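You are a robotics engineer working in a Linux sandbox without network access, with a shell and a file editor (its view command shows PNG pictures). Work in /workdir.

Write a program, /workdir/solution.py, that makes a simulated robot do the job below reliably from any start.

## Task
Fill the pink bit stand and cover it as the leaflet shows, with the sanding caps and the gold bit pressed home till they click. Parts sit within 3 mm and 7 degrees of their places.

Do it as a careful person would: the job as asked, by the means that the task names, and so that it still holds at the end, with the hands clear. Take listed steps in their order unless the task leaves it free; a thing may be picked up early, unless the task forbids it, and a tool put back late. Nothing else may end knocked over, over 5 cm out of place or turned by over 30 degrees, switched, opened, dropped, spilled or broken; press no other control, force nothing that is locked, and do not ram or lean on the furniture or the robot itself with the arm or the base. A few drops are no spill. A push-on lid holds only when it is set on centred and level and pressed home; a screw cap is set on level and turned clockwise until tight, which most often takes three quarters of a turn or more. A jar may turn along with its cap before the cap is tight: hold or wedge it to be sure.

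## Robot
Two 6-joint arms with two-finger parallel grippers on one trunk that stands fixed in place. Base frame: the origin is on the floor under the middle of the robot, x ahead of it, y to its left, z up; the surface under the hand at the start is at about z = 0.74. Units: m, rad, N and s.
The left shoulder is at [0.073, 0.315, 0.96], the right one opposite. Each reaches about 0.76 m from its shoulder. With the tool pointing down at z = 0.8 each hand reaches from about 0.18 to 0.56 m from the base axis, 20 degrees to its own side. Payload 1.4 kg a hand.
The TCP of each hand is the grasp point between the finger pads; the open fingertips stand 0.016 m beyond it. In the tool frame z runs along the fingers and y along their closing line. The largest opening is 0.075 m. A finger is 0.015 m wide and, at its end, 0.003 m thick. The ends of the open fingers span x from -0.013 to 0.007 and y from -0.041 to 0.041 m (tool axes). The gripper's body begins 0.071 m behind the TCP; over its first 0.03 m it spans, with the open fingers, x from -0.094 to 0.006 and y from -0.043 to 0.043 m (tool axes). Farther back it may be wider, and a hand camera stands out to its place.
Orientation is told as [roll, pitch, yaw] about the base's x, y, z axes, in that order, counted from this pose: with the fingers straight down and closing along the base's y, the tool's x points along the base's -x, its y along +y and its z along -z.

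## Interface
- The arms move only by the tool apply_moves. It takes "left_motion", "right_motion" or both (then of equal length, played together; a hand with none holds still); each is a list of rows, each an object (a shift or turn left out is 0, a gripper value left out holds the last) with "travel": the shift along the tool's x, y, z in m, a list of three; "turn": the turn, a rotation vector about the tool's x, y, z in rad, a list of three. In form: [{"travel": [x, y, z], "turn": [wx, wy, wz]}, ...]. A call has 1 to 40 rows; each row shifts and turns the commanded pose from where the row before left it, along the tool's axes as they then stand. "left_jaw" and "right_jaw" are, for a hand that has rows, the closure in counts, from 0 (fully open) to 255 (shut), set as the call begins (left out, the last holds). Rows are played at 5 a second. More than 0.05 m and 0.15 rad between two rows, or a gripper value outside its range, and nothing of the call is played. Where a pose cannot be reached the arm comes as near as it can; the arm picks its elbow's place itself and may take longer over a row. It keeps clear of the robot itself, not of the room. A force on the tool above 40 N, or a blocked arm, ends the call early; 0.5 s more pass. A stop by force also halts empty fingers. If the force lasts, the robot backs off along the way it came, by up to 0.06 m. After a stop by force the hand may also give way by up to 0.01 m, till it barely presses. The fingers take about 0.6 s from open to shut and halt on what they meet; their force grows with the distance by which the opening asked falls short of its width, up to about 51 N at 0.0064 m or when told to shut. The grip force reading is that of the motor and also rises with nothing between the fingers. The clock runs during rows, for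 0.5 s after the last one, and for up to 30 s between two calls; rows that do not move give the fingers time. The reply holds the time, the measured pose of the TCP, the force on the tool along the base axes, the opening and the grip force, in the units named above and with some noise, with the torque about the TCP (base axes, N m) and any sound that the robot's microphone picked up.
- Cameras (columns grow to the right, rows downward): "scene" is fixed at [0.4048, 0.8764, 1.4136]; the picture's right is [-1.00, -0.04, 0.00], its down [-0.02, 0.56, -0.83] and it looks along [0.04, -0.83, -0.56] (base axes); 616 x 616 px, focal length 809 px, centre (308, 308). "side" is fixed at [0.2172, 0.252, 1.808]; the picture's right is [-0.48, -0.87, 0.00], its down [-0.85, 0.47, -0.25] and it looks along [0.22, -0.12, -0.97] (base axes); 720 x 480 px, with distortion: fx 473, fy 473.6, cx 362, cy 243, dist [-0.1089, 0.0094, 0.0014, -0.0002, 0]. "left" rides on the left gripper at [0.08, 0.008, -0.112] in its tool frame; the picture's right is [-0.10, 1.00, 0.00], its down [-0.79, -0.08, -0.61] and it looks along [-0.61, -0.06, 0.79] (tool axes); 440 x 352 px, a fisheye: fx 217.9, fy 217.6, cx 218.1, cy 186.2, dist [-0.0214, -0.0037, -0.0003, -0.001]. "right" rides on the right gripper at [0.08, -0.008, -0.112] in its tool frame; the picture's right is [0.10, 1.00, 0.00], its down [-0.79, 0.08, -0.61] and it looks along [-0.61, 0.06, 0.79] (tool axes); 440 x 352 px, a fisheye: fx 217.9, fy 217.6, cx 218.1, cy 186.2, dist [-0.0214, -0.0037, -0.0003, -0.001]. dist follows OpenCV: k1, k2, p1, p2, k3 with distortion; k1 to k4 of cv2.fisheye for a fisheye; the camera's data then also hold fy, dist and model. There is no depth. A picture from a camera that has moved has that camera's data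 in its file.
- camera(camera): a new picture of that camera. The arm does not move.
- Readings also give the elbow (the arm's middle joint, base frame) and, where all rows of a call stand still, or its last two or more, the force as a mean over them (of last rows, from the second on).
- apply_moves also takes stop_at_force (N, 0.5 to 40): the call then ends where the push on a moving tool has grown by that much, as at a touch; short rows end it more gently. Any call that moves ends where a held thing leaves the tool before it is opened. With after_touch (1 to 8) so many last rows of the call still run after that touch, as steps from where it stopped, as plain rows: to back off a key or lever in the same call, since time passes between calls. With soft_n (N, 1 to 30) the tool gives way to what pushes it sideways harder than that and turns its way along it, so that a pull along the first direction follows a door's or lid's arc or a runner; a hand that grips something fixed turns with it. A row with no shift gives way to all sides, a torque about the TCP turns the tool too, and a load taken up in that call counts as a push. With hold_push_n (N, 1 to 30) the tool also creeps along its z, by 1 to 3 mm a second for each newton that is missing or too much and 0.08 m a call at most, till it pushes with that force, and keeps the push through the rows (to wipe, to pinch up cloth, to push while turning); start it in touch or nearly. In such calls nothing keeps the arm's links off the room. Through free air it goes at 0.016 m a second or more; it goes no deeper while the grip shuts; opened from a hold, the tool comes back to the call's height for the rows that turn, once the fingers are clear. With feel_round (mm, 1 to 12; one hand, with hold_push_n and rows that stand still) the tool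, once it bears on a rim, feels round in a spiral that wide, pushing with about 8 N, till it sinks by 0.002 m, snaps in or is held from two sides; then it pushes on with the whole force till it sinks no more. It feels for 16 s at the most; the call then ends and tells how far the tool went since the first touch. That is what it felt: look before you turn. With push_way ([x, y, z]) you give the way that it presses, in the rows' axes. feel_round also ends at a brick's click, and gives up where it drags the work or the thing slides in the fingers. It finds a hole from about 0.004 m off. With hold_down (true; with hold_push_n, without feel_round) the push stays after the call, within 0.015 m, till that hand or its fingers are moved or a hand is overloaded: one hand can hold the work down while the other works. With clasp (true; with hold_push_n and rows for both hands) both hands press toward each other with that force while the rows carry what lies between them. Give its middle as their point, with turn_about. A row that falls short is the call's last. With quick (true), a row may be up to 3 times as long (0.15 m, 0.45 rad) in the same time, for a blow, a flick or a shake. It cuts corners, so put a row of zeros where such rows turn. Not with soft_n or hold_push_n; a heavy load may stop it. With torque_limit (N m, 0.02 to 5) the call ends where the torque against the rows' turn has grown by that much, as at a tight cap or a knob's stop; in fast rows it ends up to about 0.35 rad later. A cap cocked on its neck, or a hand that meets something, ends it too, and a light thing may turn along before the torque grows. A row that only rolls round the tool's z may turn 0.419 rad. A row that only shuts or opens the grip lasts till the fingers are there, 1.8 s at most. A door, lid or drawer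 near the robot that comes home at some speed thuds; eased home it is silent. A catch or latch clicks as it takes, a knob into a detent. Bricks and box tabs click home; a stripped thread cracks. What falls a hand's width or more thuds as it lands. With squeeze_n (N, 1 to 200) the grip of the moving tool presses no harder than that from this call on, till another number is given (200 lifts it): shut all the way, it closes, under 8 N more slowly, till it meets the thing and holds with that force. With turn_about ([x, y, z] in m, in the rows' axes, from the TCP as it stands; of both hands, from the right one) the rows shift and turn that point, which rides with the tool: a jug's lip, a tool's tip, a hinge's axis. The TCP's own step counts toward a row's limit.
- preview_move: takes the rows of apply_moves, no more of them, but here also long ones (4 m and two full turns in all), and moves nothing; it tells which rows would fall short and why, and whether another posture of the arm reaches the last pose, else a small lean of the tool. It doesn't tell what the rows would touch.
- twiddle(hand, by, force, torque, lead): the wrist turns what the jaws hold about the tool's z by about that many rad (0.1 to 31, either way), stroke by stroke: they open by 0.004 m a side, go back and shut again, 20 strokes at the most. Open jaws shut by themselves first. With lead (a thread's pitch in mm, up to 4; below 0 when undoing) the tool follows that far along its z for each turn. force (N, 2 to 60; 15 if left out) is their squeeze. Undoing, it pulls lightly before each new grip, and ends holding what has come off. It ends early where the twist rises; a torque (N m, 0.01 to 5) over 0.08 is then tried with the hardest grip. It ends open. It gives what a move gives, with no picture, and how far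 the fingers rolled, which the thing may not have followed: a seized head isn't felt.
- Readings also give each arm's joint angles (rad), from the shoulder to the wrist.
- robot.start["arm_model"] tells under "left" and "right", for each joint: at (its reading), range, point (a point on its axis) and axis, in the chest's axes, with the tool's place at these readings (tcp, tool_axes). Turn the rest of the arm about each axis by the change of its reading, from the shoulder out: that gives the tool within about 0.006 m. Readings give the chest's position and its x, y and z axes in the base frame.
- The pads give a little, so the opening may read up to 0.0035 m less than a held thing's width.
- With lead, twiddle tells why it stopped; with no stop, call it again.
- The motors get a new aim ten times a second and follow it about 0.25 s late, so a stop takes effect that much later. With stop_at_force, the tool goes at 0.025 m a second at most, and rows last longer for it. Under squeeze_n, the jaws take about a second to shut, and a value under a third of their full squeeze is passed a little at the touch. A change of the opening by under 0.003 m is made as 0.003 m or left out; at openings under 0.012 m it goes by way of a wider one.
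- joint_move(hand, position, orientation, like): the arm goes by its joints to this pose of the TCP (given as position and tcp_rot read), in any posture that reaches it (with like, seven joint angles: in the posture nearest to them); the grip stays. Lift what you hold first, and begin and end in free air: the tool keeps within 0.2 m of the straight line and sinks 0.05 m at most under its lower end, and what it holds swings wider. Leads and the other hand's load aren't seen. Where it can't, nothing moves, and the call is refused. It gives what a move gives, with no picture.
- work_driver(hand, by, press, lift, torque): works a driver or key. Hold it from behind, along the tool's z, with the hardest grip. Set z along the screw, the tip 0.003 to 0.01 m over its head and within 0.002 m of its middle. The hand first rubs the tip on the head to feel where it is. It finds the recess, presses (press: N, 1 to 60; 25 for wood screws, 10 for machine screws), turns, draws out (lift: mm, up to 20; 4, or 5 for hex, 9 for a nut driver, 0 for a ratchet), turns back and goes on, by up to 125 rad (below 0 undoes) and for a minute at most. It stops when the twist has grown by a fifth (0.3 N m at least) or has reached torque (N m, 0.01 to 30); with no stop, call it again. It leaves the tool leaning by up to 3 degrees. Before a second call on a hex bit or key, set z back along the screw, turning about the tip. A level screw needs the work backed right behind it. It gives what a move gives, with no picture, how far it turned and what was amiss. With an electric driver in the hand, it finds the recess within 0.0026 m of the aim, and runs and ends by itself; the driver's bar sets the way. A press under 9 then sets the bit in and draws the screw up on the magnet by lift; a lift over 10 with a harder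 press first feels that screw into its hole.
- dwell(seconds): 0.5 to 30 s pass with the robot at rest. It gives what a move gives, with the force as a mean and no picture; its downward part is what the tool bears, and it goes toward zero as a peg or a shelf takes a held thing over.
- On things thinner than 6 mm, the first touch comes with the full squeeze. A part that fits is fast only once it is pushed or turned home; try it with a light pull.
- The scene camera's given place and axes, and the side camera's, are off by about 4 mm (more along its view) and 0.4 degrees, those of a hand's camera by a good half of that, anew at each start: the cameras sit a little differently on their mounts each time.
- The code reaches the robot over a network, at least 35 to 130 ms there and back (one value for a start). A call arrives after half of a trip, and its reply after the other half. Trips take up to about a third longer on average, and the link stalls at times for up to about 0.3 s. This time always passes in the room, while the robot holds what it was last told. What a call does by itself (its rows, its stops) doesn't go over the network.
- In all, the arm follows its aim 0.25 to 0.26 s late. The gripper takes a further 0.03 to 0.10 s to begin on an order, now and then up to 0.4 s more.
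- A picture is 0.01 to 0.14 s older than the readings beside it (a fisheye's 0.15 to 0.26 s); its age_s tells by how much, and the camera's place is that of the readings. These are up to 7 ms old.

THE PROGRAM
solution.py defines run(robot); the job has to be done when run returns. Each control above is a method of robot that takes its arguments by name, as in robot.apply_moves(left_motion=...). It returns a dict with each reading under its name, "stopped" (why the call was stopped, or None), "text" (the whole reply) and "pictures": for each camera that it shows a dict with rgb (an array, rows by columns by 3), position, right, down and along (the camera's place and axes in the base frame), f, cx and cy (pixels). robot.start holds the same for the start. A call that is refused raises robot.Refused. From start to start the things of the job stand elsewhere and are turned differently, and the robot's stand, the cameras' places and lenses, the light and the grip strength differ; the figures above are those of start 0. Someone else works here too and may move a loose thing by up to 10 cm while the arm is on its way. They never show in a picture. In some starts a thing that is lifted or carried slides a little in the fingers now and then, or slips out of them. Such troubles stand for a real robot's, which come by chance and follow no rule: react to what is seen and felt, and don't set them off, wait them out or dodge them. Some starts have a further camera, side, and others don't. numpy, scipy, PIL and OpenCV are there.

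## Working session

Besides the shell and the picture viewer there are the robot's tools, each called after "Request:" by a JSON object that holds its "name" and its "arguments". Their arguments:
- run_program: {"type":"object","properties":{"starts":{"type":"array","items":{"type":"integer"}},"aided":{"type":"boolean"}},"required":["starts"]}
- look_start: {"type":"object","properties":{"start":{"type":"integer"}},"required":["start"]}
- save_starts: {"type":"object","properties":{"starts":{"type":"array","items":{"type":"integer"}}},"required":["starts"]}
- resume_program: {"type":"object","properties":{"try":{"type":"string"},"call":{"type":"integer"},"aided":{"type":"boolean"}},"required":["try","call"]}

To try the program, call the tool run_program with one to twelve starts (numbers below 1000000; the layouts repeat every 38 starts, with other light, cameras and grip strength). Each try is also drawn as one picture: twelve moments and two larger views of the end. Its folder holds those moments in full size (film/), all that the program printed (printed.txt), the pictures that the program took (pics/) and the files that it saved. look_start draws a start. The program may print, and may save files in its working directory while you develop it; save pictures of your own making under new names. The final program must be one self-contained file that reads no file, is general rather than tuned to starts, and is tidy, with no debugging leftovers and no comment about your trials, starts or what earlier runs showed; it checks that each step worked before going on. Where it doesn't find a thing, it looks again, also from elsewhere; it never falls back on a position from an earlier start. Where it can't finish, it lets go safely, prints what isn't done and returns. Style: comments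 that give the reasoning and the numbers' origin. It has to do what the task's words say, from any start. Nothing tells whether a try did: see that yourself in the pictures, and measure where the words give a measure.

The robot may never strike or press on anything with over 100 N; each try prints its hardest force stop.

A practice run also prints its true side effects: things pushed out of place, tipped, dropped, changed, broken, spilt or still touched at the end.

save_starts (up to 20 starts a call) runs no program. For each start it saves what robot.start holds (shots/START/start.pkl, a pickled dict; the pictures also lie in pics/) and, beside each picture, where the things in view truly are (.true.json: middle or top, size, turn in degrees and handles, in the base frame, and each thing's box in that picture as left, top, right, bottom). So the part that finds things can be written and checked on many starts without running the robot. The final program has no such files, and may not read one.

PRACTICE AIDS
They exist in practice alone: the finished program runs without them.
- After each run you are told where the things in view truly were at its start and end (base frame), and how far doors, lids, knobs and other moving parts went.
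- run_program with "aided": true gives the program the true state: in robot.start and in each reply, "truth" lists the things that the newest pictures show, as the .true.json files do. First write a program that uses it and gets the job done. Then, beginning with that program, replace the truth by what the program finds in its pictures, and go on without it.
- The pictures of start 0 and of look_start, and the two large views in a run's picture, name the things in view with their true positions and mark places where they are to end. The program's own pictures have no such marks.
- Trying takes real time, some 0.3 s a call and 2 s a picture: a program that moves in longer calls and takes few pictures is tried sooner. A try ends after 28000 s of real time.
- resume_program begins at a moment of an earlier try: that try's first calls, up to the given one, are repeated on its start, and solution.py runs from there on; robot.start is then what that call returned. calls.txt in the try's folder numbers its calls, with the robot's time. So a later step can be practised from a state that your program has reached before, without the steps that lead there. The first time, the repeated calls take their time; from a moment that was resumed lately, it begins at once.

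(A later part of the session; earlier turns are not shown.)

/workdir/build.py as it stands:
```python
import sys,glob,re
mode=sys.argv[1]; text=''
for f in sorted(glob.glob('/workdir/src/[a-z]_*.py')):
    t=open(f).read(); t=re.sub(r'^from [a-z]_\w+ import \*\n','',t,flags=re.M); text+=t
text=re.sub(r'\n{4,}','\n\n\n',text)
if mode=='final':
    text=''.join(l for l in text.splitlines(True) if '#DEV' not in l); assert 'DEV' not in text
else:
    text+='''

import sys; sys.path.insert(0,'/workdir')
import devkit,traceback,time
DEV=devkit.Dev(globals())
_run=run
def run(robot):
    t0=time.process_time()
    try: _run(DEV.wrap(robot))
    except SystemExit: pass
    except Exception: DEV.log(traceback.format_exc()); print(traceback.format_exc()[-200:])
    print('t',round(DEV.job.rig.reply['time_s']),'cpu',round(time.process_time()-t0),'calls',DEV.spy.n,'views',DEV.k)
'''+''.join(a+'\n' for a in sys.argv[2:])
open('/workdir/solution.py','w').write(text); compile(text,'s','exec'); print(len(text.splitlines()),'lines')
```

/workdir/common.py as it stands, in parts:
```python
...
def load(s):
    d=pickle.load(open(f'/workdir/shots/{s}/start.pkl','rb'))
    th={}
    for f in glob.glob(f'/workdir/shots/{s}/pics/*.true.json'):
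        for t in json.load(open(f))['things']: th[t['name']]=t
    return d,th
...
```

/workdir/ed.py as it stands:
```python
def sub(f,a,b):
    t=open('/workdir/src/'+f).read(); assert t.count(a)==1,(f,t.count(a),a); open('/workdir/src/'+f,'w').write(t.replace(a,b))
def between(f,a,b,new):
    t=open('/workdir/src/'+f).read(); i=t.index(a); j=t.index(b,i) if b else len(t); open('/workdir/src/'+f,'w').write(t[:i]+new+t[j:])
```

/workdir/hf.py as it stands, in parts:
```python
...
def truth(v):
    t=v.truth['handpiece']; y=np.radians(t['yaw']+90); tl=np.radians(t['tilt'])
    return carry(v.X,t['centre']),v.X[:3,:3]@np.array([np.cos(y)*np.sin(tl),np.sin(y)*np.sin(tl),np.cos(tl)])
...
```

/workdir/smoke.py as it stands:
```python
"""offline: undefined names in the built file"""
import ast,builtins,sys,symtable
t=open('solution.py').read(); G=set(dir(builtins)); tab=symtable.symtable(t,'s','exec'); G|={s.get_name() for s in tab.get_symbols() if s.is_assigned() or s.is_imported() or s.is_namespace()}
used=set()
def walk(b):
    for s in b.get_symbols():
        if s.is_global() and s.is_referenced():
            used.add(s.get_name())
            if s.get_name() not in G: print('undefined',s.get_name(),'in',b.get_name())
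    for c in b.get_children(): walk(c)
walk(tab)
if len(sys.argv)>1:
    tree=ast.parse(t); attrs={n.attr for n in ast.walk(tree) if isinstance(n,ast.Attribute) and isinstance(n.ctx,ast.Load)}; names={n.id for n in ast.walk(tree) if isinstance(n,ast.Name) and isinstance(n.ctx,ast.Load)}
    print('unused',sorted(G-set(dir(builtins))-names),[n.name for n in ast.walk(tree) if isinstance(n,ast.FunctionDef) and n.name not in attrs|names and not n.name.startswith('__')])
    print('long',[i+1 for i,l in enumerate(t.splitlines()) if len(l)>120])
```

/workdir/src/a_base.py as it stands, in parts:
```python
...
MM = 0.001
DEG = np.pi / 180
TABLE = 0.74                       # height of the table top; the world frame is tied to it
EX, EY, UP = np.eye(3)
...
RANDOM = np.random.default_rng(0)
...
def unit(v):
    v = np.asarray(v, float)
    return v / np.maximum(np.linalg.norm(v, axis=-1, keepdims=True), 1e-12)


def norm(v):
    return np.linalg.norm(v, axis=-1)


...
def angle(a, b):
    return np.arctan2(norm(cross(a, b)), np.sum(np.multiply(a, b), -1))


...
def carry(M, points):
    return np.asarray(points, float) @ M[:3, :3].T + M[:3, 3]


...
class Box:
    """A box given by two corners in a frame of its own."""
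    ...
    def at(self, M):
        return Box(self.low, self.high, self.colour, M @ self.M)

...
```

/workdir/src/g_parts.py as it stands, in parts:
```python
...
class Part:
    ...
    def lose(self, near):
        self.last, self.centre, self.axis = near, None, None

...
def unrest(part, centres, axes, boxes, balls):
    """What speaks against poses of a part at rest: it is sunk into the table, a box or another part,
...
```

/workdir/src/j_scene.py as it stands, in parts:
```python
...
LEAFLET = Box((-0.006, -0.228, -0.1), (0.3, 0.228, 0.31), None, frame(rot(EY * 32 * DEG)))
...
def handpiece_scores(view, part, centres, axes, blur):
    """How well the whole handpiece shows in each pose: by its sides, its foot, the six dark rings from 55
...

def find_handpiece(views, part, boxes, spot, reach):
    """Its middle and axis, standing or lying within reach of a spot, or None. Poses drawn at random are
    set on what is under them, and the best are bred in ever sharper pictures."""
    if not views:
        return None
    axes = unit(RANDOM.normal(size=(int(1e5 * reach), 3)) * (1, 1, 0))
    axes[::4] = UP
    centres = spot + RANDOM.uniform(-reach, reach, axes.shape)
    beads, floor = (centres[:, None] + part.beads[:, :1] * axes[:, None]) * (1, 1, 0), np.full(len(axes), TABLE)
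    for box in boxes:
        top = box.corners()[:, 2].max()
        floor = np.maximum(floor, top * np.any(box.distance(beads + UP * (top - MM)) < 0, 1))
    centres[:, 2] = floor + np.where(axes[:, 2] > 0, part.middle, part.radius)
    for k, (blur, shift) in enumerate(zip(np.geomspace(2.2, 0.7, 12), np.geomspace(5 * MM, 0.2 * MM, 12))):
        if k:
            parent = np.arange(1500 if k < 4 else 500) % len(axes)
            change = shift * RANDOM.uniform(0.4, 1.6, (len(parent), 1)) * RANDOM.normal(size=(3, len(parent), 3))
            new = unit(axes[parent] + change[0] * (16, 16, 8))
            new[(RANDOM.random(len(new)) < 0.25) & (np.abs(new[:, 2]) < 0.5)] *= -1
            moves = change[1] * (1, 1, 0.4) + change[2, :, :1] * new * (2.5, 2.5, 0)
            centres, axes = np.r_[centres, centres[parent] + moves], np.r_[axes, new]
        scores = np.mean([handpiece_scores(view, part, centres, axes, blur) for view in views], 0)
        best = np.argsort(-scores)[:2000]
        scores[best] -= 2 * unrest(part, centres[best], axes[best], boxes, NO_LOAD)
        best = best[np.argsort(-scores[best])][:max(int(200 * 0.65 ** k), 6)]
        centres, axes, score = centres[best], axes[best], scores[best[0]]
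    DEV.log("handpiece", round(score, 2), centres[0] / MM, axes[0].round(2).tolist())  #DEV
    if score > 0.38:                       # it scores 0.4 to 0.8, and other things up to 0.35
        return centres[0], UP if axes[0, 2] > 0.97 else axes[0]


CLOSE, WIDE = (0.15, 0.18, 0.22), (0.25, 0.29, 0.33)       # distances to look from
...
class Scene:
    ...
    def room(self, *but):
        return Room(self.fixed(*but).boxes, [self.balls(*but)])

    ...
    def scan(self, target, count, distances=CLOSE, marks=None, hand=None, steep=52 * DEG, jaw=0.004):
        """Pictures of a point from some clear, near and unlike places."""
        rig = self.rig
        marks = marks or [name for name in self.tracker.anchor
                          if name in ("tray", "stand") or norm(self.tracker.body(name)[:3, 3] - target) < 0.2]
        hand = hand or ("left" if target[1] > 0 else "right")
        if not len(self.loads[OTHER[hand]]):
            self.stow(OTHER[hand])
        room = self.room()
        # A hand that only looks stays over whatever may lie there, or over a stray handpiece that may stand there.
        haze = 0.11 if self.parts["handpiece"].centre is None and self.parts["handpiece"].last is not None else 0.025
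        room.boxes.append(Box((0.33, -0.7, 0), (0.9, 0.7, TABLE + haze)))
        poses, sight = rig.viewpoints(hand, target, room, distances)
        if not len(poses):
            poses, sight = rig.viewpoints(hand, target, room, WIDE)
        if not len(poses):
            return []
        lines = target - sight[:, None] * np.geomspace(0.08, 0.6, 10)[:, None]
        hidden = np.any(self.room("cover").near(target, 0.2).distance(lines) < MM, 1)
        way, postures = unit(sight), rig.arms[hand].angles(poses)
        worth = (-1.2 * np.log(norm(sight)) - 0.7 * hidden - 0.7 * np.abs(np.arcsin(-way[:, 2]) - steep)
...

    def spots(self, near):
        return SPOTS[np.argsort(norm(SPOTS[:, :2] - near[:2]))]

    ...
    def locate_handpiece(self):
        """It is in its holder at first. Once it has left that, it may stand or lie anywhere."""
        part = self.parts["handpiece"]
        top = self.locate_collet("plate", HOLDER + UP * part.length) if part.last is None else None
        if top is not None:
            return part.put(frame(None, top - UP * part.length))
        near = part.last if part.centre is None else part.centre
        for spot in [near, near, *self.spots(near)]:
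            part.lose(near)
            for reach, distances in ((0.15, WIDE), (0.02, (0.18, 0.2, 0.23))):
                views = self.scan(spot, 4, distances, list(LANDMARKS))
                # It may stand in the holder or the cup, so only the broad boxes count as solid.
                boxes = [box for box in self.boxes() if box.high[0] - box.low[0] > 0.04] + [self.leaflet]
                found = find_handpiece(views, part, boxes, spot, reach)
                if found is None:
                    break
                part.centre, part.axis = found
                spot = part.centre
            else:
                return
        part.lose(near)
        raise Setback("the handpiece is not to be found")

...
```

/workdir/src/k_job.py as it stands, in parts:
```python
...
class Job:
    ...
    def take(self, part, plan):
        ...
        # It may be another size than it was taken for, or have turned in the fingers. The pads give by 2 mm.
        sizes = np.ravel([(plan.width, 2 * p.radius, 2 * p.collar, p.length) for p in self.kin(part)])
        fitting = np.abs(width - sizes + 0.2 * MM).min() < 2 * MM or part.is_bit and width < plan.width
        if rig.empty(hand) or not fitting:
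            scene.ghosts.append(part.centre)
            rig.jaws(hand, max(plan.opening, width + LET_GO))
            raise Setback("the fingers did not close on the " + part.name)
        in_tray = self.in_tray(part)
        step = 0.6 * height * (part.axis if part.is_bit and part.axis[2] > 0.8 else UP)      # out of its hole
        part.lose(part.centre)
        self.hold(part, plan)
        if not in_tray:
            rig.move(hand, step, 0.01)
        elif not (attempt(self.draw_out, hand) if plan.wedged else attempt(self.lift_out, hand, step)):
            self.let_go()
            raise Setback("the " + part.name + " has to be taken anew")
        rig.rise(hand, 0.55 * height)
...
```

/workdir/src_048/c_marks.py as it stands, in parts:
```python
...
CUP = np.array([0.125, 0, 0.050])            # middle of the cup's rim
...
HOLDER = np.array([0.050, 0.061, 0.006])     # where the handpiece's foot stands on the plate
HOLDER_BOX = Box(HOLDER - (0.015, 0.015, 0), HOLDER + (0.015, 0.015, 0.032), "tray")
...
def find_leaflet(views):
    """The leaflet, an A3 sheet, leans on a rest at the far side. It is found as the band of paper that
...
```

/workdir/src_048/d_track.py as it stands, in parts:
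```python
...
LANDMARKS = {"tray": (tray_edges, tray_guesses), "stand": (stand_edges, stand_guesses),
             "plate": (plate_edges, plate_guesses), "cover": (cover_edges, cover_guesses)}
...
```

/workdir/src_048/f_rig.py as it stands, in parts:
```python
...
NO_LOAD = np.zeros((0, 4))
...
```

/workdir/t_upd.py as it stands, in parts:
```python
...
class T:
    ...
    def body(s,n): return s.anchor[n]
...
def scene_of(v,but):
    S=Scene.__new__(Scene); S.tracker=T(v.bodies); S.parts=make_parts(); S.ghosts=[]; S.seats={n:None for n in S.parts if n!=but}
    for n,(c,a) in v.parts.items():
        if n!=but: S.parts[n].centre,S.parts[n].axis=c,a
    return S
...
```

View /workdir/view/a.png

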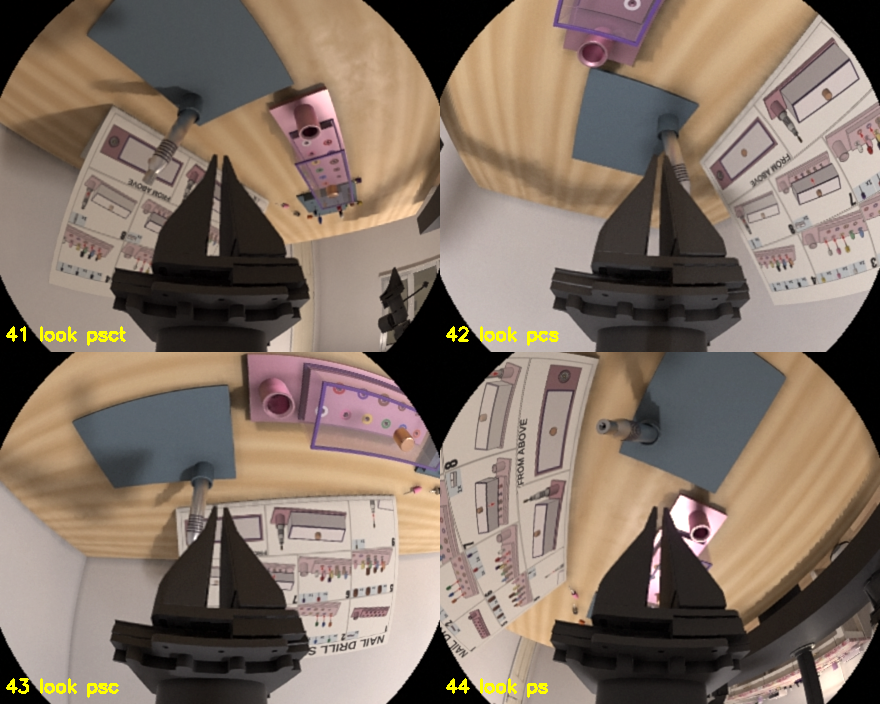

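```bash
cd /workdir; python - <<'E'
from ed import *
sub('j_scene.py','''def find_handpiece(views, part, boxes, spot, reach):
    """Its middle and axis, standing or lying within reach of a spot, or None. Poses drawn at random are
    set on what is under them, and the best are bred in ever sharper pictures."""''','''def find_handpiece(views, part, boxes, mouths, spot, reach):
    """Its middle and axis within reach of a spot, or None. Poses drawn at random are set on what is under
    them, or askew in the mouth of the holder or the cup, and the best are bred in ever sharper pictures."""''')
sub('j_scene.py','''    centres[:, 2] = floor + np.where(axes[:, 2] > 0, part.middle, part.radius)
''','''    centres[:, 2] = floor + np.where(axes[:, 2] > 0, part.middle, part.radius)
    for mouth in mouths[norm((mouths - spot)[:, :2]) < reach + 0.04]:
        askew = unit(UP + 0.2 * RANDOM.normal(size=(1500, 3)))
        feet = mouth + RANDOM.uniform((-3, -3, -30), (3, 3, 0), askew.shape) * MM
        centres, axes = np.r_[centres, feet + part.middle * askew], np.r_[axes, askew]
''')
sub('j_scene.py','''        scores[best] -= 2 * unrest(part, centres[best], axes[best], boxes, NO_LOAD)
''','''        feet = (centres - part.middle * axes)[best, None] - mouths
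        caught = np.any((norm(feet[..., :2]) < 8 * MM) & (feet[..., 2] < 2 * MM), 1) & (axes[best, 2] > 0.7)
        scores[best] -= 2 * unrest(part, centres[best], axes[best], boxes, NO_LOAD) * ~caught
''')
sub('j_scene.py','''                found = find_handpiece(views, part, boxes, spot, reach)
''','''                mouths = [carry(self.tracker.body("plate"), HOLDER + UP * 0.032), carry(self.tracker.body("stand"), CUP)]
                found = find_handpiece(views, part, boxes, np.array(mouths), spot, reach)
''')
E
cat > hf3.py <<'E'
from hf import *
import j_scene
class D:
    def log(s,*a): s.a=a
j_scene.DEV=d=D()
jobs=[('053_start11',ids) for ids in ((41,42,43,44),(45,46,47,48),(49,50,51,52))]+[(f'049_start{s}',(22,23,24,25)) for s in (0,3,5,8,11,14,17,20,23,26)]
for run,ids in jobs:
        leaflet=LEAFLET.at(find_leaflet([load(run,k) for k in range(1,11)]))
        V=[load(run,k) for k in ids]; S=scene_of(V[-1],'handpiece'); part=S.parts['handpiece']; c,a=truth(V[-1])
        boxes=[b for b in S.boxes() if b.high[0]-b.low[0]>0.04]+[leaflet]
        mouths=np.array([carry(S.tracker.body("plate"), HOLDER + UP * 0.032), carry(S.tracker.body("stand"), CUP)])
        out=''
        for spot in (c+RANDOM.uniform(-0.08,0.08,3),c+RANDOM.uniform(-0.08,0.08,3),c+(0,0.25,0)):
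            t0=time.time(); f=find_handpiece(V,part,boxes,mouths,spot,0.15); out+=f' | {d.a[1]:.2f} {norm(d.a[2]/1000-c)*1000:4.0f} {angle(d.a[3],a)/DEG:3.0f} {d.a[3]}'
        print(run,ids[0],out,a.round(2),V[-1].truth['handpiece']['tilt'],f'{time.time()-t0:.1f}s')
E
OMP_NUM_THREADS=1 python hf3.py
```

```text
053_start11 41  | 0.40    2  10 [0.27, -0.13, 0.95] | 0.24  135  84 [0.28, -0.96, -0.02] | 0.25  141  84 [0.2, -0.98, 0.01] [ 0.4 -0.   0.9] 23 0.8s
053_start11 45  | 0.37  158  92 [-0.05, 1.0, 0.0] | 0.35  159  95 [-0.18, 0.98, 0.0] | 0.34  165  86 [0.14, -0.99, -0.0] [ 0.4 -0.   0.9] 23 0.7s
053_start11 49  | 0.35   91  91 [0.0, 1.0, 0.0] | 0.35   91  92 [-0.1, 1.0, 0.01] | 0.33  138  87 [0.13, -0.99, -0.02] [ 0.4 -0.   0.9] 23 0.8s
049_start0 22  | 0.57    1   3 [-0.35, -0.94, 0.01] | 0.57    1   1 [-0.38, -0.93, 0.03] | 0.36  187  15 [-0.14, -0.99, 0.03] [-0.4 -0.9  0. ] 88 0.8s
049_start3 22  | 0.51    2   2 [-0.03, -0.03, 1.0] | 0.51    2   2 [-0.03, -0.02, 1.0] | 0.28  153  92 [0.01, 1.0, -0.03] [0. 0. 1.] 0 0.8s
049_start5 22  | 0.54    2   2 [-0.02, -0.02, 1.0] | 0.54    2   2 [-0.02, -0.02, 1.0] | 0.19  208  89 [1.0, 0.09, 0.01] [0. 0. 1.] 0 0.8s
049_start8 22  | 0.57    2   1 [-0.0, 0.01, 1.0] | 0.57    1   1 [-0.01, 0.02, 1.0] | 0.29  159  90 [0.03, -1.0, -0.0] [0. 0. 1.] 0 0.8s
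049_start11 22  | 0.57    1 178 [0.02, 1.0, -0.0] | 0.57    1 178 [0.02, 1.0, -0.0] | 0.27  119  10 [0.12, -0.99, -0.02] [-0.1 -1.  -0. ] 91 0.8s
049_start14 22  | 0.33  213 107 [-0.12, -0.99, -0.03] | 0.47    1 174 [0.87, -0.49, -0.03] | 0.33  213 102 [-0.21, -0.98, 0.0] [-0.9  0.4 -0. ] 91 0.8s
049_start17 22  | 0.61    3   1 [-0.0, -0.01, 1.0] | 0.61    3   1 [-0.01, -0.02, 1.0] | 0.13  212  91 [0.0, 1.0, -0.01] [0. 0. 1.] 0 0.8s
049_start20 22  | 0.72    3 174 [0.1, 0.99, -0.0] | 0.72    3 174 [0.1, 1.0, -0.01] | 0.23   91   3 [0.04, -1.0, 0.01] [ 0. -1. -0.] 91 0.9s
049_start23 22  | 0.62    3 177 [-0.04, -1.0, -0.03] | 0.50    5 172 [0.09, -1.0, -0.03] | 0.28  179  12 [0.23, 0.97, 0.05] [ 0.  1. -0.] 91 0.8s
049_start26 22  | 0.54    1   1 [-0.01, -0.01, 1.0] | 0.54    1   1 [-0.01, -0.0, 1.0] | 0.33  232  92 [-0.02, 1.0, -0.04] [0. 0. 1.] 0 0.8s
```

```bash
cd /workdir; cat > hf4.py <<'E'
from hf import *
import j_scene
class D:
    def log(s,*a): s.a=a
j_scene.DEV=d=D()
run='053_start11'
leaflet=LEAFLET.at(find_leaflet([load(run,k) for k in range(1,11)]))
for k0 in list(range(41,73,4))+list(range(121,150,4))+list(range(201,220,4)):
        V=[load(run,k) for k in range(k0,k0+4)]; S=scene_of(V[-1],'handpiece'); part=S.parts['handpiece']; c,a=truth(V[-1]) if 'handpiece' in V[-1].truth else (c,a)
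        boxes=[b for b in S.boxes() if b.high[0]-b.low[0]>0.04]+[leaflet]
        mouths=np.array([carry(S.tracker.body("plate"), HOLDER + UP * 0.032), carry(S.tracker.body("stand"), CUP)])
        out=''
        for spot in (mouths[0],mouths[0],mouths[1]):
            t0=time.time(); f=find_handpiece(V,part,boxes,mouths,spot,0.01); out+=f' | {d.a[1]:.2f} {norm(d.a[2]/1000-c)*1000:4.0f} {angle(d.a[3],a)/DEG:3.0f}'
        per=[handpiece_scores(v,part,c[None],a[None],0.7)[0].round(2) for v in V]
        print(k0,out,np.array(per)*100,[round(norm(v.eye-c),2) for v in V])
E
OMP_NUM_THREADS=1 python hf4.py
```

```text
41  | 0.40    2  10 | 0.40    2  10 | 0.20  181  35 [31.  6. 32. 16.] [np.float64(0.25), np.float64(0.28), np.float64(0.29), np.float64(0.22)]
45  | 0.36    1   9 | 0.36    1   9 | 0.18  181  38 [23.  1. 41.  2.] [np.float64(0.24), np.float64(0.29), np.float64(0.28), np.float64(0.29)]
49  | 0.47    2   9 | 0.47    2   9 | 0.15  163  42 [38. -1. 13. 25.] [np.float64(0.25), np.float64(0.22), np.float64(0.26), np.float64(0.25)]
53  | 0.38    2  10 | 0.37    1   9 | 0.19  205  91 [34. 26. -9. -2.] [np.float64(0.33), np.float64(0.35), np.float64(0.26), np.float64(0.37)]
57  | 0.42    1   6 | 0.43    1   8 | 0.15  169  16 [ 64. -30.   6.  33.] [np.float64(0.29), np.float64(0.15), np.float64(0.19), np.float64(0.34)]
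61  | 0.44    2   6 | 0.45    2   7 | 0.05  171  48 [32. 46. 35.  0.] [np.float64(0.34), np.float64(0.18), np.float64(0.26), np.float64(0.25)]
65  | 0.07   30  24 | 0.07   29  24 | 0.12  174  23 [23.  1.  0.  0.] [np.float64(0.29), np.float64(0.46), np.float64(0.17), np.float64(0.31)]
69  | 0.34    3  12 | 0.34    3  11 | 0.07  174  59 [15.  0. 25. 38.] [np.float64(0.4), np.float64(0.18), np.float64(0.43), np.float64(0.28)]
121  | 0.41   10   9 | 0.35   10   7 | 0.13  170  23 [ 37.   6. -13.  13.] [np.float64(0.28), np.float64(0.28), np.float64(0.24), np.float64(0.22)]
125  | 0.32    2  11 | 0.32    2  11 | 0.20  173  43 [ 9.  3. 31.  1.] [np.float64(0.25), np.float64(0.28), np.float64(0.28), np.float64(0.29)]
129  | 0.49    1   5 | 0.49    1   5 | 0.15  156  45 [37. -2. 23.  5.] [np.float64(0.25), np.float64(0.23), np.float64(0.26), np.float64(0.23)]
133  | 0.34    0   5 | 0.35    2   7 | 0.13  188  92 [19.  0. 42. 21.] [np.float64(0.31), np.float64(0.37), np.float64(0.3), np.float64(0.36)]
137  | 0.38    7   6 | 0.38    7   5 | 0.20  164  16 [44.  0. 44.  6.] [np.float64(0.33), np.float64(0.17), np.float64(0.22), np.float64(0.34)]
141  | 0.45    2   6 | 0.45    3   7 | 0.04  174  95 [28. 35. 26. -4.] [np.float64(0.26), np.float64(0.18), np.float64(0.41), np.float64(0.34)]
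145  | 0.12   92  87 | 0.10   94  92 | 0.14  172  23 [ 0. 15. 17.  0.] [np.float64(0.25), np.float64(0.45), np.float64(0.39), np.float64(0.17)]
149  | 0.25    6   4 | 0.25    6  12 | 0.09  176  32 [ 0. 37.  0. 10.] [np.float64(0.43), np.float64(0.32), np.float64(0.21), np.float64(0.4)]
201  | 0.39    1   5 | 0.39    1   5 | 0.16  188  43 [28. -4. 29. 18.] [np.float64(0.24), np.float64(0.29), np.float64(0.28), np.float64(0.24)]
205  | 0.46    1  10 | 0.46    1   9 | 0.19  189  43 [10.  8. 32. 35.] [np.float64(0.29), np.float64(0.25), np.float64(0.28), np.float64(0.25)]
209  | 0.49    1   7 | 0.49    1   7 | 0.16  157  27 [35. -5. 38. 37.] [np.float64(0.25), np.float64(0.22), np.float64(0.25), np.float64(0.24)]
213  | 0.41    2   8 | 0.41    2   8 | 0.15  198  91 [24. 37.  0.  6.] [np.float64(0.35), np.float64(0.33), np.float64(0.37), np.float64(0.26)]
217  | 0.35    7   9 | 0.36    8  10 | 0.04  185  94 [ 5. 51. 56.  0.] [np.float64(0.19), np.float64(0.4), np.float64(0.3), np.float64(0.28)]
```

```bash
cd /workdir; python - <<'E'
from ed import *
between('j_scene.py','''        near = part.last if part.centre is None else part.centre
        for spot in [near, near, *self.spots(near)]:
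            part.lose(near)''','''                if found is None:
                    break
                part.centre, part.axis = found''','''        near = part.last if part.centre is None else part.centre
        stages = [(0.15, WIDE), (0.02, (0.18, 0.2, 0.23))]
        searches = [(spot, stages) for spot in [near, near, *self.spots(near)]]
        searches[1:1] = [(mouth + UP * 0.03, stages[1:]) for mouth in self.mouths()]
        for spot, looks in searches:
            part.lose(near)
            for reach, distances in looks:
                views = self.scan(spot, 4, distances, list(LANDMARKS))
                # It may stand in the holder or the cup, so only the broad boxes count as solid.
                boxes = [box for box in self.boxes() if box.high[0] - box.low[0] > 0.04] + [self.leaflet]
                found = find_handpiece(views, part, boxes, self.mouths(), spot, reach)
''')
sub('j_scene.py','''        haze = 0.11 if self.parts["handpiece"].centre is None and self.parts["handpiece"].last is not None else 0.025
        room.boxes.append(Box((0.33, -0.7, 0), (0.9, 0.7, TABLE + haze)))
''','''        stray = self.parts["handpiece"].centre is None and self.parts["handpiece"].last is not None
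        room.boxes.append(Box((0.33, -0.7, 0), (0.9, 0.7, TABLE + (0.11 if stray else 0.025))))
        if stray:
            room.boxes += [Box(mouth - 0.045, mouth + (0.045, 0.045, 0.1)) for mouth in self.mouths()]
''')
sub('j_scene.py','''    def spots(self, near):
''','''    def mouths(self):
        """The middles of the rims of the handpiece's holder and of its cup."""
        return np.array([carry(self.tracker.body("plate"), (*HOLDER[:2], HOLDER_BOX.high[2])),
                         carry(self.tracker.body("stand"), CUP)])

    def spots(self, near):
''')
sub('k_job.py','''(part.axis if part.is_bit and part.axis[2] > 0.8 else UP)      # out of its hole''','''(part.axis if not part.is_cap and part.axis[2] > 0.8 else UP)      # out of its hole''')
E
cat ed.py; grep -n "def locate_handpiece" -A32 src/j_scene.py; cat exp_h.py; grep -n "def carry" -A4 src/a_base.py
```

```text
def sub(f,a,b):
    t=open('/workdir/src/'+f).read(); assert t.count(a)==1,(f,t.count(a),a); open('/workdir/src/'+f,'w').write(t.replace(a,b))
def between(f,a,b,new):
    t=open('/workdir/src/'+f).read(); i=t.index(a); j=t.index(b,i) if b else len(t); open('/workdir/src/'+f,'w').write(t[:i]+new+t[j:])
410:    def locate_handpiece(self):
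411-        """It is in its holder at first. Once it has left that, it may stand or lie anywhere."""
412-        part = self.parts["handpiece"]
413-        top = self.locate_collet("plate", HOLDER + UP * part.length) if part.last is None else None
414-        if top is not None:
415-            return part.put(frame(None, top - UP * part.length))
416-        near = part.last if part.centre is None else part.centre
417-        stages = [(0.15, WIDE), (0.02, (0.18, 0.2, 0.23))]
418-        searches = [(spot, stages) for spot in [near, near, *self.spots(near)]]
419-        searches[1:1] = [(mouth + UP * 0.03, stages[1:]) for mouth in self.mouths()]
420-        for spot, looks in searches:
421-            part.lose(near)
422-            for reach, distances in looks:
423-                views = self.scan(spot, 4, distances, list(LANDMARKS))
424-                # It may stand in the holder or the cup, so only the broad boxes count as solid.
425-                boxes = [box for box in self.boxes() if box.high[0] - box.low[0] > 0.04] + [self.leaflet]
426-                found = find_handpiece(views, part, boxes, self.mouths(), spot, reach)
427-                if found is None:
428-                    break
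429-                part.centre, part.axis = found
430-                spot = part.centre
431-            else:
432-                return
433-        part.lose(near)
434-        raise Setback("the handpiece is not to be found")
435-
436-    def recheck(self, part, hand):
437-        """From over a part, just before the hand goes down: by how much it lies off, as this hand sees it."""
438-        view = self.look(hand)
439-        if part.colour not in PALETTE:
440-            return np.zeros(3)
441-        patches = Patches([view], part.centre, part.colour, self.boxes("cover"), NO_LOAD)
442-        if not patches.views:
# dev experiment: only the handpiece; it is let fall on its way, then looked at
STEPS[:]=[("cover",),("handpiece",)]
_follow=Rig.follow
_rng=np.random.default_rng(DEV.start)
_state={'armed':False,'left':1}
def follow(self,hand,path,pace=0.04,**o):
    job=DEV.job
    if _state['armed'] and _state['left'] and job.part is not None and job.part.name=='handpiece':
        _state['left']-=1; k=max(int(len(path)*_rng.uniform(0.1,0.9)),2)
        _follow(self,hand,path[:k],pace,hold=0)
        DEV.log('LET FALL',k,len(path),self.pose(hand)[:3,3]*1000)
        try: _follow(self,hand,path[k-1:k+3],pace,jaw=0.026,hold=3)
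        except Setback: pass
        self.shut(hand,FIRM); raise Setback('let fall')
    _follow(self,hand,path,pace,**o)
Rig.follow=follow
_over=Job.over_goal
def over_goal(self):
    _state['armed']=True; _over(self)
Job.over_goal=over_goal
83:def carry(M, points):
84-    return np.asarray(points, float) @ M[:3, :3].T + M[:3, 3]
85-
86-
87-def shifted(M, d):
```

```bash
cd /workdir; python build.py dev "$(cat exp_h.py)"
```

```text
3209 lines
```

Request:
{"name": "run_program", "arguments": {"starts": [11,32], "aided": true}}

```text
start 11: the program ran to its end; ended at 390 s after 213 calls; force stops 0; side effects: none; picture: runs/054_start11/film.png
truly, at the start (base frame, m): bit stand middle [0.455, -0.09, 0.765], turned -90.0 degrees; orange polisher middle [0.55, 0.245, 0.746], turned 74.0 degrees; blue polisher middle [0.522, 0.188, 0.769], turned -90.0 degrees; green polisher middle [0.432, 0.214, 0.746], turned 85.0 degrees; yellow polisher middle [0.405, 0.21, 0.747], turned -143.0 degrees; pink polisher middle [0.604, 0.102, 0.746], turned 35.0 degrees; white polisher middle [0.458, 0.188, 0.767], turned -90.0 degrees; small mandrel middle [0.522, 0.124, 0.765], turned -90.0 degrees; medium mandrel middle [0.458, 0.156, 0.767], turned -90.0 degrees; large mandrel middle [0.591, 0.174, 0.748], turned 7.0 degrees; purple brush bit middle [0.409, 0.067, 0.746], turned -106.0 degrees; red felt bit middle [0.458, 0.124, 0.766], turned -90.0 degrees; drill handpiece middle [0.575, -0.285, 0.799], turned -90.0 degrees; clear dust cover middle [0.459, -0.39, 0.783], turned 132.0 degrees; small sanding cap middle [0.422, 0.1, 0.753], turned -90.0 degrees; medium sanding cap middle [0.422, 0.18, 0.755], turned -90.0 degrees
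truly, at the end (base frame, m): bit stand middle [0.455, -0.09, 0.765], turned -90.0 degrees; orange polisher middle [0.55, 0.245, 0.746], turned 74.0 degrees; blue polisher middle [0.522, 0.188, 0.769], turned -90.0 degrees; green polisher middle [0.432, 0.214, 0.746], turned 85.0 degrees; yellow polisher middle [0.405, 0.21, 0.747], turned -143.0 degrees; pink polisher middle [0.604, 0.102, 0.746], turned 35.0 degrees; white polisher middle [0.458, 0.188, 0.767], turned -90.0 degrees; small mandrel middle [0.522, 0.124, 0.765], turned -90.0 degrees; medium mandrel middle [0.458, 0.156, 0.767], turned -90.0 degrees; large mandrel middle [0.591, 0.174, 0.748], turned 7.0 degrees; purple brush bit middle [0.409, 0.067, 0.746], turned -106.0 degrees; red felt bit middle [0.458, 0.124, 0.766], turned -90.0 degrees; drill handpiece middle [0.455, -0.194, 0.803], turned 70.0 degrees; clear dust cover middle [0.455, -0.066, 0.787], turned 90.0 degrees; small sanding cap middle [0.422, 0.1, 0.753], turned -90.0 degrees; medium sanding cap middle [0.422, 0.18, 0.755], turned -90.0 degrees
Setback: let fall
All is in its place.
t 390 cpu 24 calls 213 views 62

start 32: the program ran to its end; ended at 315 s after 174 calls; force stops 0; side effects: none; picture: runs/054_start32/film.png
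truly, at the start (base frame, m): bit stand middle [0.431, -0.173, 0.765], turned -172.0 degrees; orange polisher middle [0.549, 0.205, 0.746], turned -155.0 degrees; blue polisher middle [0.522, 0.138, 0.769], turned -90.0 degrees; green polisher middle [0.447, 0.015, 0.746], turned 86.0 degrees; yellow polisher middle [0.501, 0.001, 0.746], turned 88.0 degrees; pink polisher middle [0.522, 0.042, 0.769], turned -90.0 degrees; white polisher middle [0.458, 0.138, 0.767], turned -90.0 degrees; small mandrel middle [0.522, 0.074, 0.765], turned -90.0 degrees; medium mandrel middle [0.556, 0.088, 0.747], turned 125.0 degrees; large mandrel middle [0.49, 0.138, 0.77], turned -90.0 degrees; purple brush bit middle [0.556, 0.135, 0.747], turned 54.0 degrees; red felt bit middle [0.458, 0.074, 0.766], turned -90.0 degrees; drill handpiece middle [0.562, -0.316, 0.799], turned -76.0 degrees; clear dust cover middle [0.419, -0.44, 0.782], turned -17.0 degrees; small sanding cap middle [0.405, 0.063, 0.751], turned -81.0 degrees; medium sanding cap middle [0.416, 0.136, 0.752], turned -61.0 degrees
truly, at the end (base frame, m): bit stand middle [0.431, -0.173, 0.765], turned -172.0 degrees; orange polisher middle [0.549, 0.205, 0.746], turned -155.0 degrees; blue polisher middle [0.522, 0.138, 0.769], turned -90.0 degrees; green polisher middle [0.447, 0.015, 0.746], turned 86.0 degrees; yellow polisher middle [0.501, 0.001, 0.746], turned 88.0 degrees; pink polisher middle [0.522, 0.042, 0.769], turned -90.0 degrees; white polisher middle [0.458, 0.138, 0.767], turned -90.0 degrees; small mandrel middle [0.522, 0.074, 0.765], turned -90.0 degrees; medium mandrel middle [0.556, 0.088, 0.747], turned 125.0 degrees; large mandrel middle [0.49, 0.138, 0.77], turned -90.0 degrees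; purple brush bit middle [0.556, 0.135, 0.747], turned 54.0 degrees; red felt bit middle [0.458, 0.074, 0.766], turned -90.0 degrees; drill handpiece middle [0.329, -0.187, 0.803], turned 160.0 degrees; clear dust cover middle [0.455, -0.17, 0.787], turned 8.0 degrees; small sanding cap middle [0.405, 0.063, 0.751], turned -81.0 degrees; medium sanding cap middle [0.416, 0.136, 0.752], turned -61.0 degrees
Setback: let fall
All is in its place.
t 315 cpu 18 calls 174 views 51
```

```bash
cd /workdir; grep -v "^  \[v" runs/054_start11/log.txt | sed -n '/handpiece 1/,$p' | head -50; python build.py final; python smoke.py x; wc solution.py
```

```text
===== handpiece 1 t 178.5
collet 3 0.2 [-1.4  3.4  3. ]
options [(np.float64(0.01), 'handpiece', True)]
take handpiece right risk 0.01 slant 17 w 19.4 open 43 z [0.28, -0.03, -0.96] foot [14.1  0.  64.9] h [57.8]
miss [-0.3  0.   0.5] push 2.5
  shut 6 18.3 5.9 [1.7, 0.5, 0.1] t 203.3
  shut 200 17.9 52.0 [-1.0, -0.6, -0.1] t 205.0
width 17.9 planned 19.4
goal risk 0.0 slant 17
LET FALL 4 23 [ 568.7 -272.6  892. ]
  shut 200 0.1 39.9 [-5.0, -1.2, -0.6] t 212.8
!!!!! SETBACK let fall
===== handpiece 2 t 212.8
handpiece 0.5 [ 606.  -343.5  754.4] [0.94, -0.35, -0.03]
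handpiece 0.78 [ 606.7 -343.3  755.9] [0.92, -0.4, -0.01]
options [(np.float64(2.08), 'handpiece', True), (np.float64(0.11), 'handpiece', False)]
take handpiece right risk 0.01 slant 139 w 19.4 open 38 z [0.69, -0.3, -0.66] foot [ 47.6   0.  -46.7] h [5.2]
miss [ 0.  -0.2  0. ] push 1.7
  shut 6 17.9 6.1 [1.4, -0.2, -0.5] t 266.8
  shut 200 17.5 50.0 [0.5, 0.0, 0.0] t 268.4
width 17.5 planned 19.4
lay handpiece right risk 0.08 slant 139 w 19.4 open 25 z [-0.13, 0.74, -0.66] foot [ 47.6   0.  -46.7] h [1.5]
  shut 200 0.1 35.5 [-0.3, 0.3, -0.9] t 288.7
===== handpiece 3 t 288.7
handpiece 0.73 [ 311.  -150.5  748.7] [-0.17, 0.99, -0.0]
handpiece 0.69 [ 310.7 -150.3  748.1] [-0.17, 0.99, -0.0]
options [(np.float64(0.05), 'handpiece', True)]
take handpiece right risk 0.05 slant 53 w 19.4 open 43 z [0.1, -0.59, -0.8] foot [51.   0.  49.4] h [2.6]
miss [0.9 0.3 0.2] push -2.2
  shut 6 18.3 5.9 [-0.3, 0.0, 0.6] t 343.1
  shut 200 17.5 51.9 [0.2, -0.8, -0.1] t 344.7
width 17.5 planned 19.4
goal risk 0.0 slant 53
poke [-0.5  0. ] [-0.1 -0.4] [-0.3  0.4] depth 32.3 lag 3.5 push 6.4 
collet 3 0.37 [ 0.2 -2.4 -0.6]
3139 lines
unused ['_'] []
long []
  3139  22471 168768 solution.py
```

```bash
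cd /workdir; cp solution.py final_b.py; rm -rf src_054; cp -r src src_054; python build.py dev; df -h /workdir | tail -1; du -sh runs
```

```text
3189 lines
/dev/vda        252G   17G   65G  21% /
15G	runs
```

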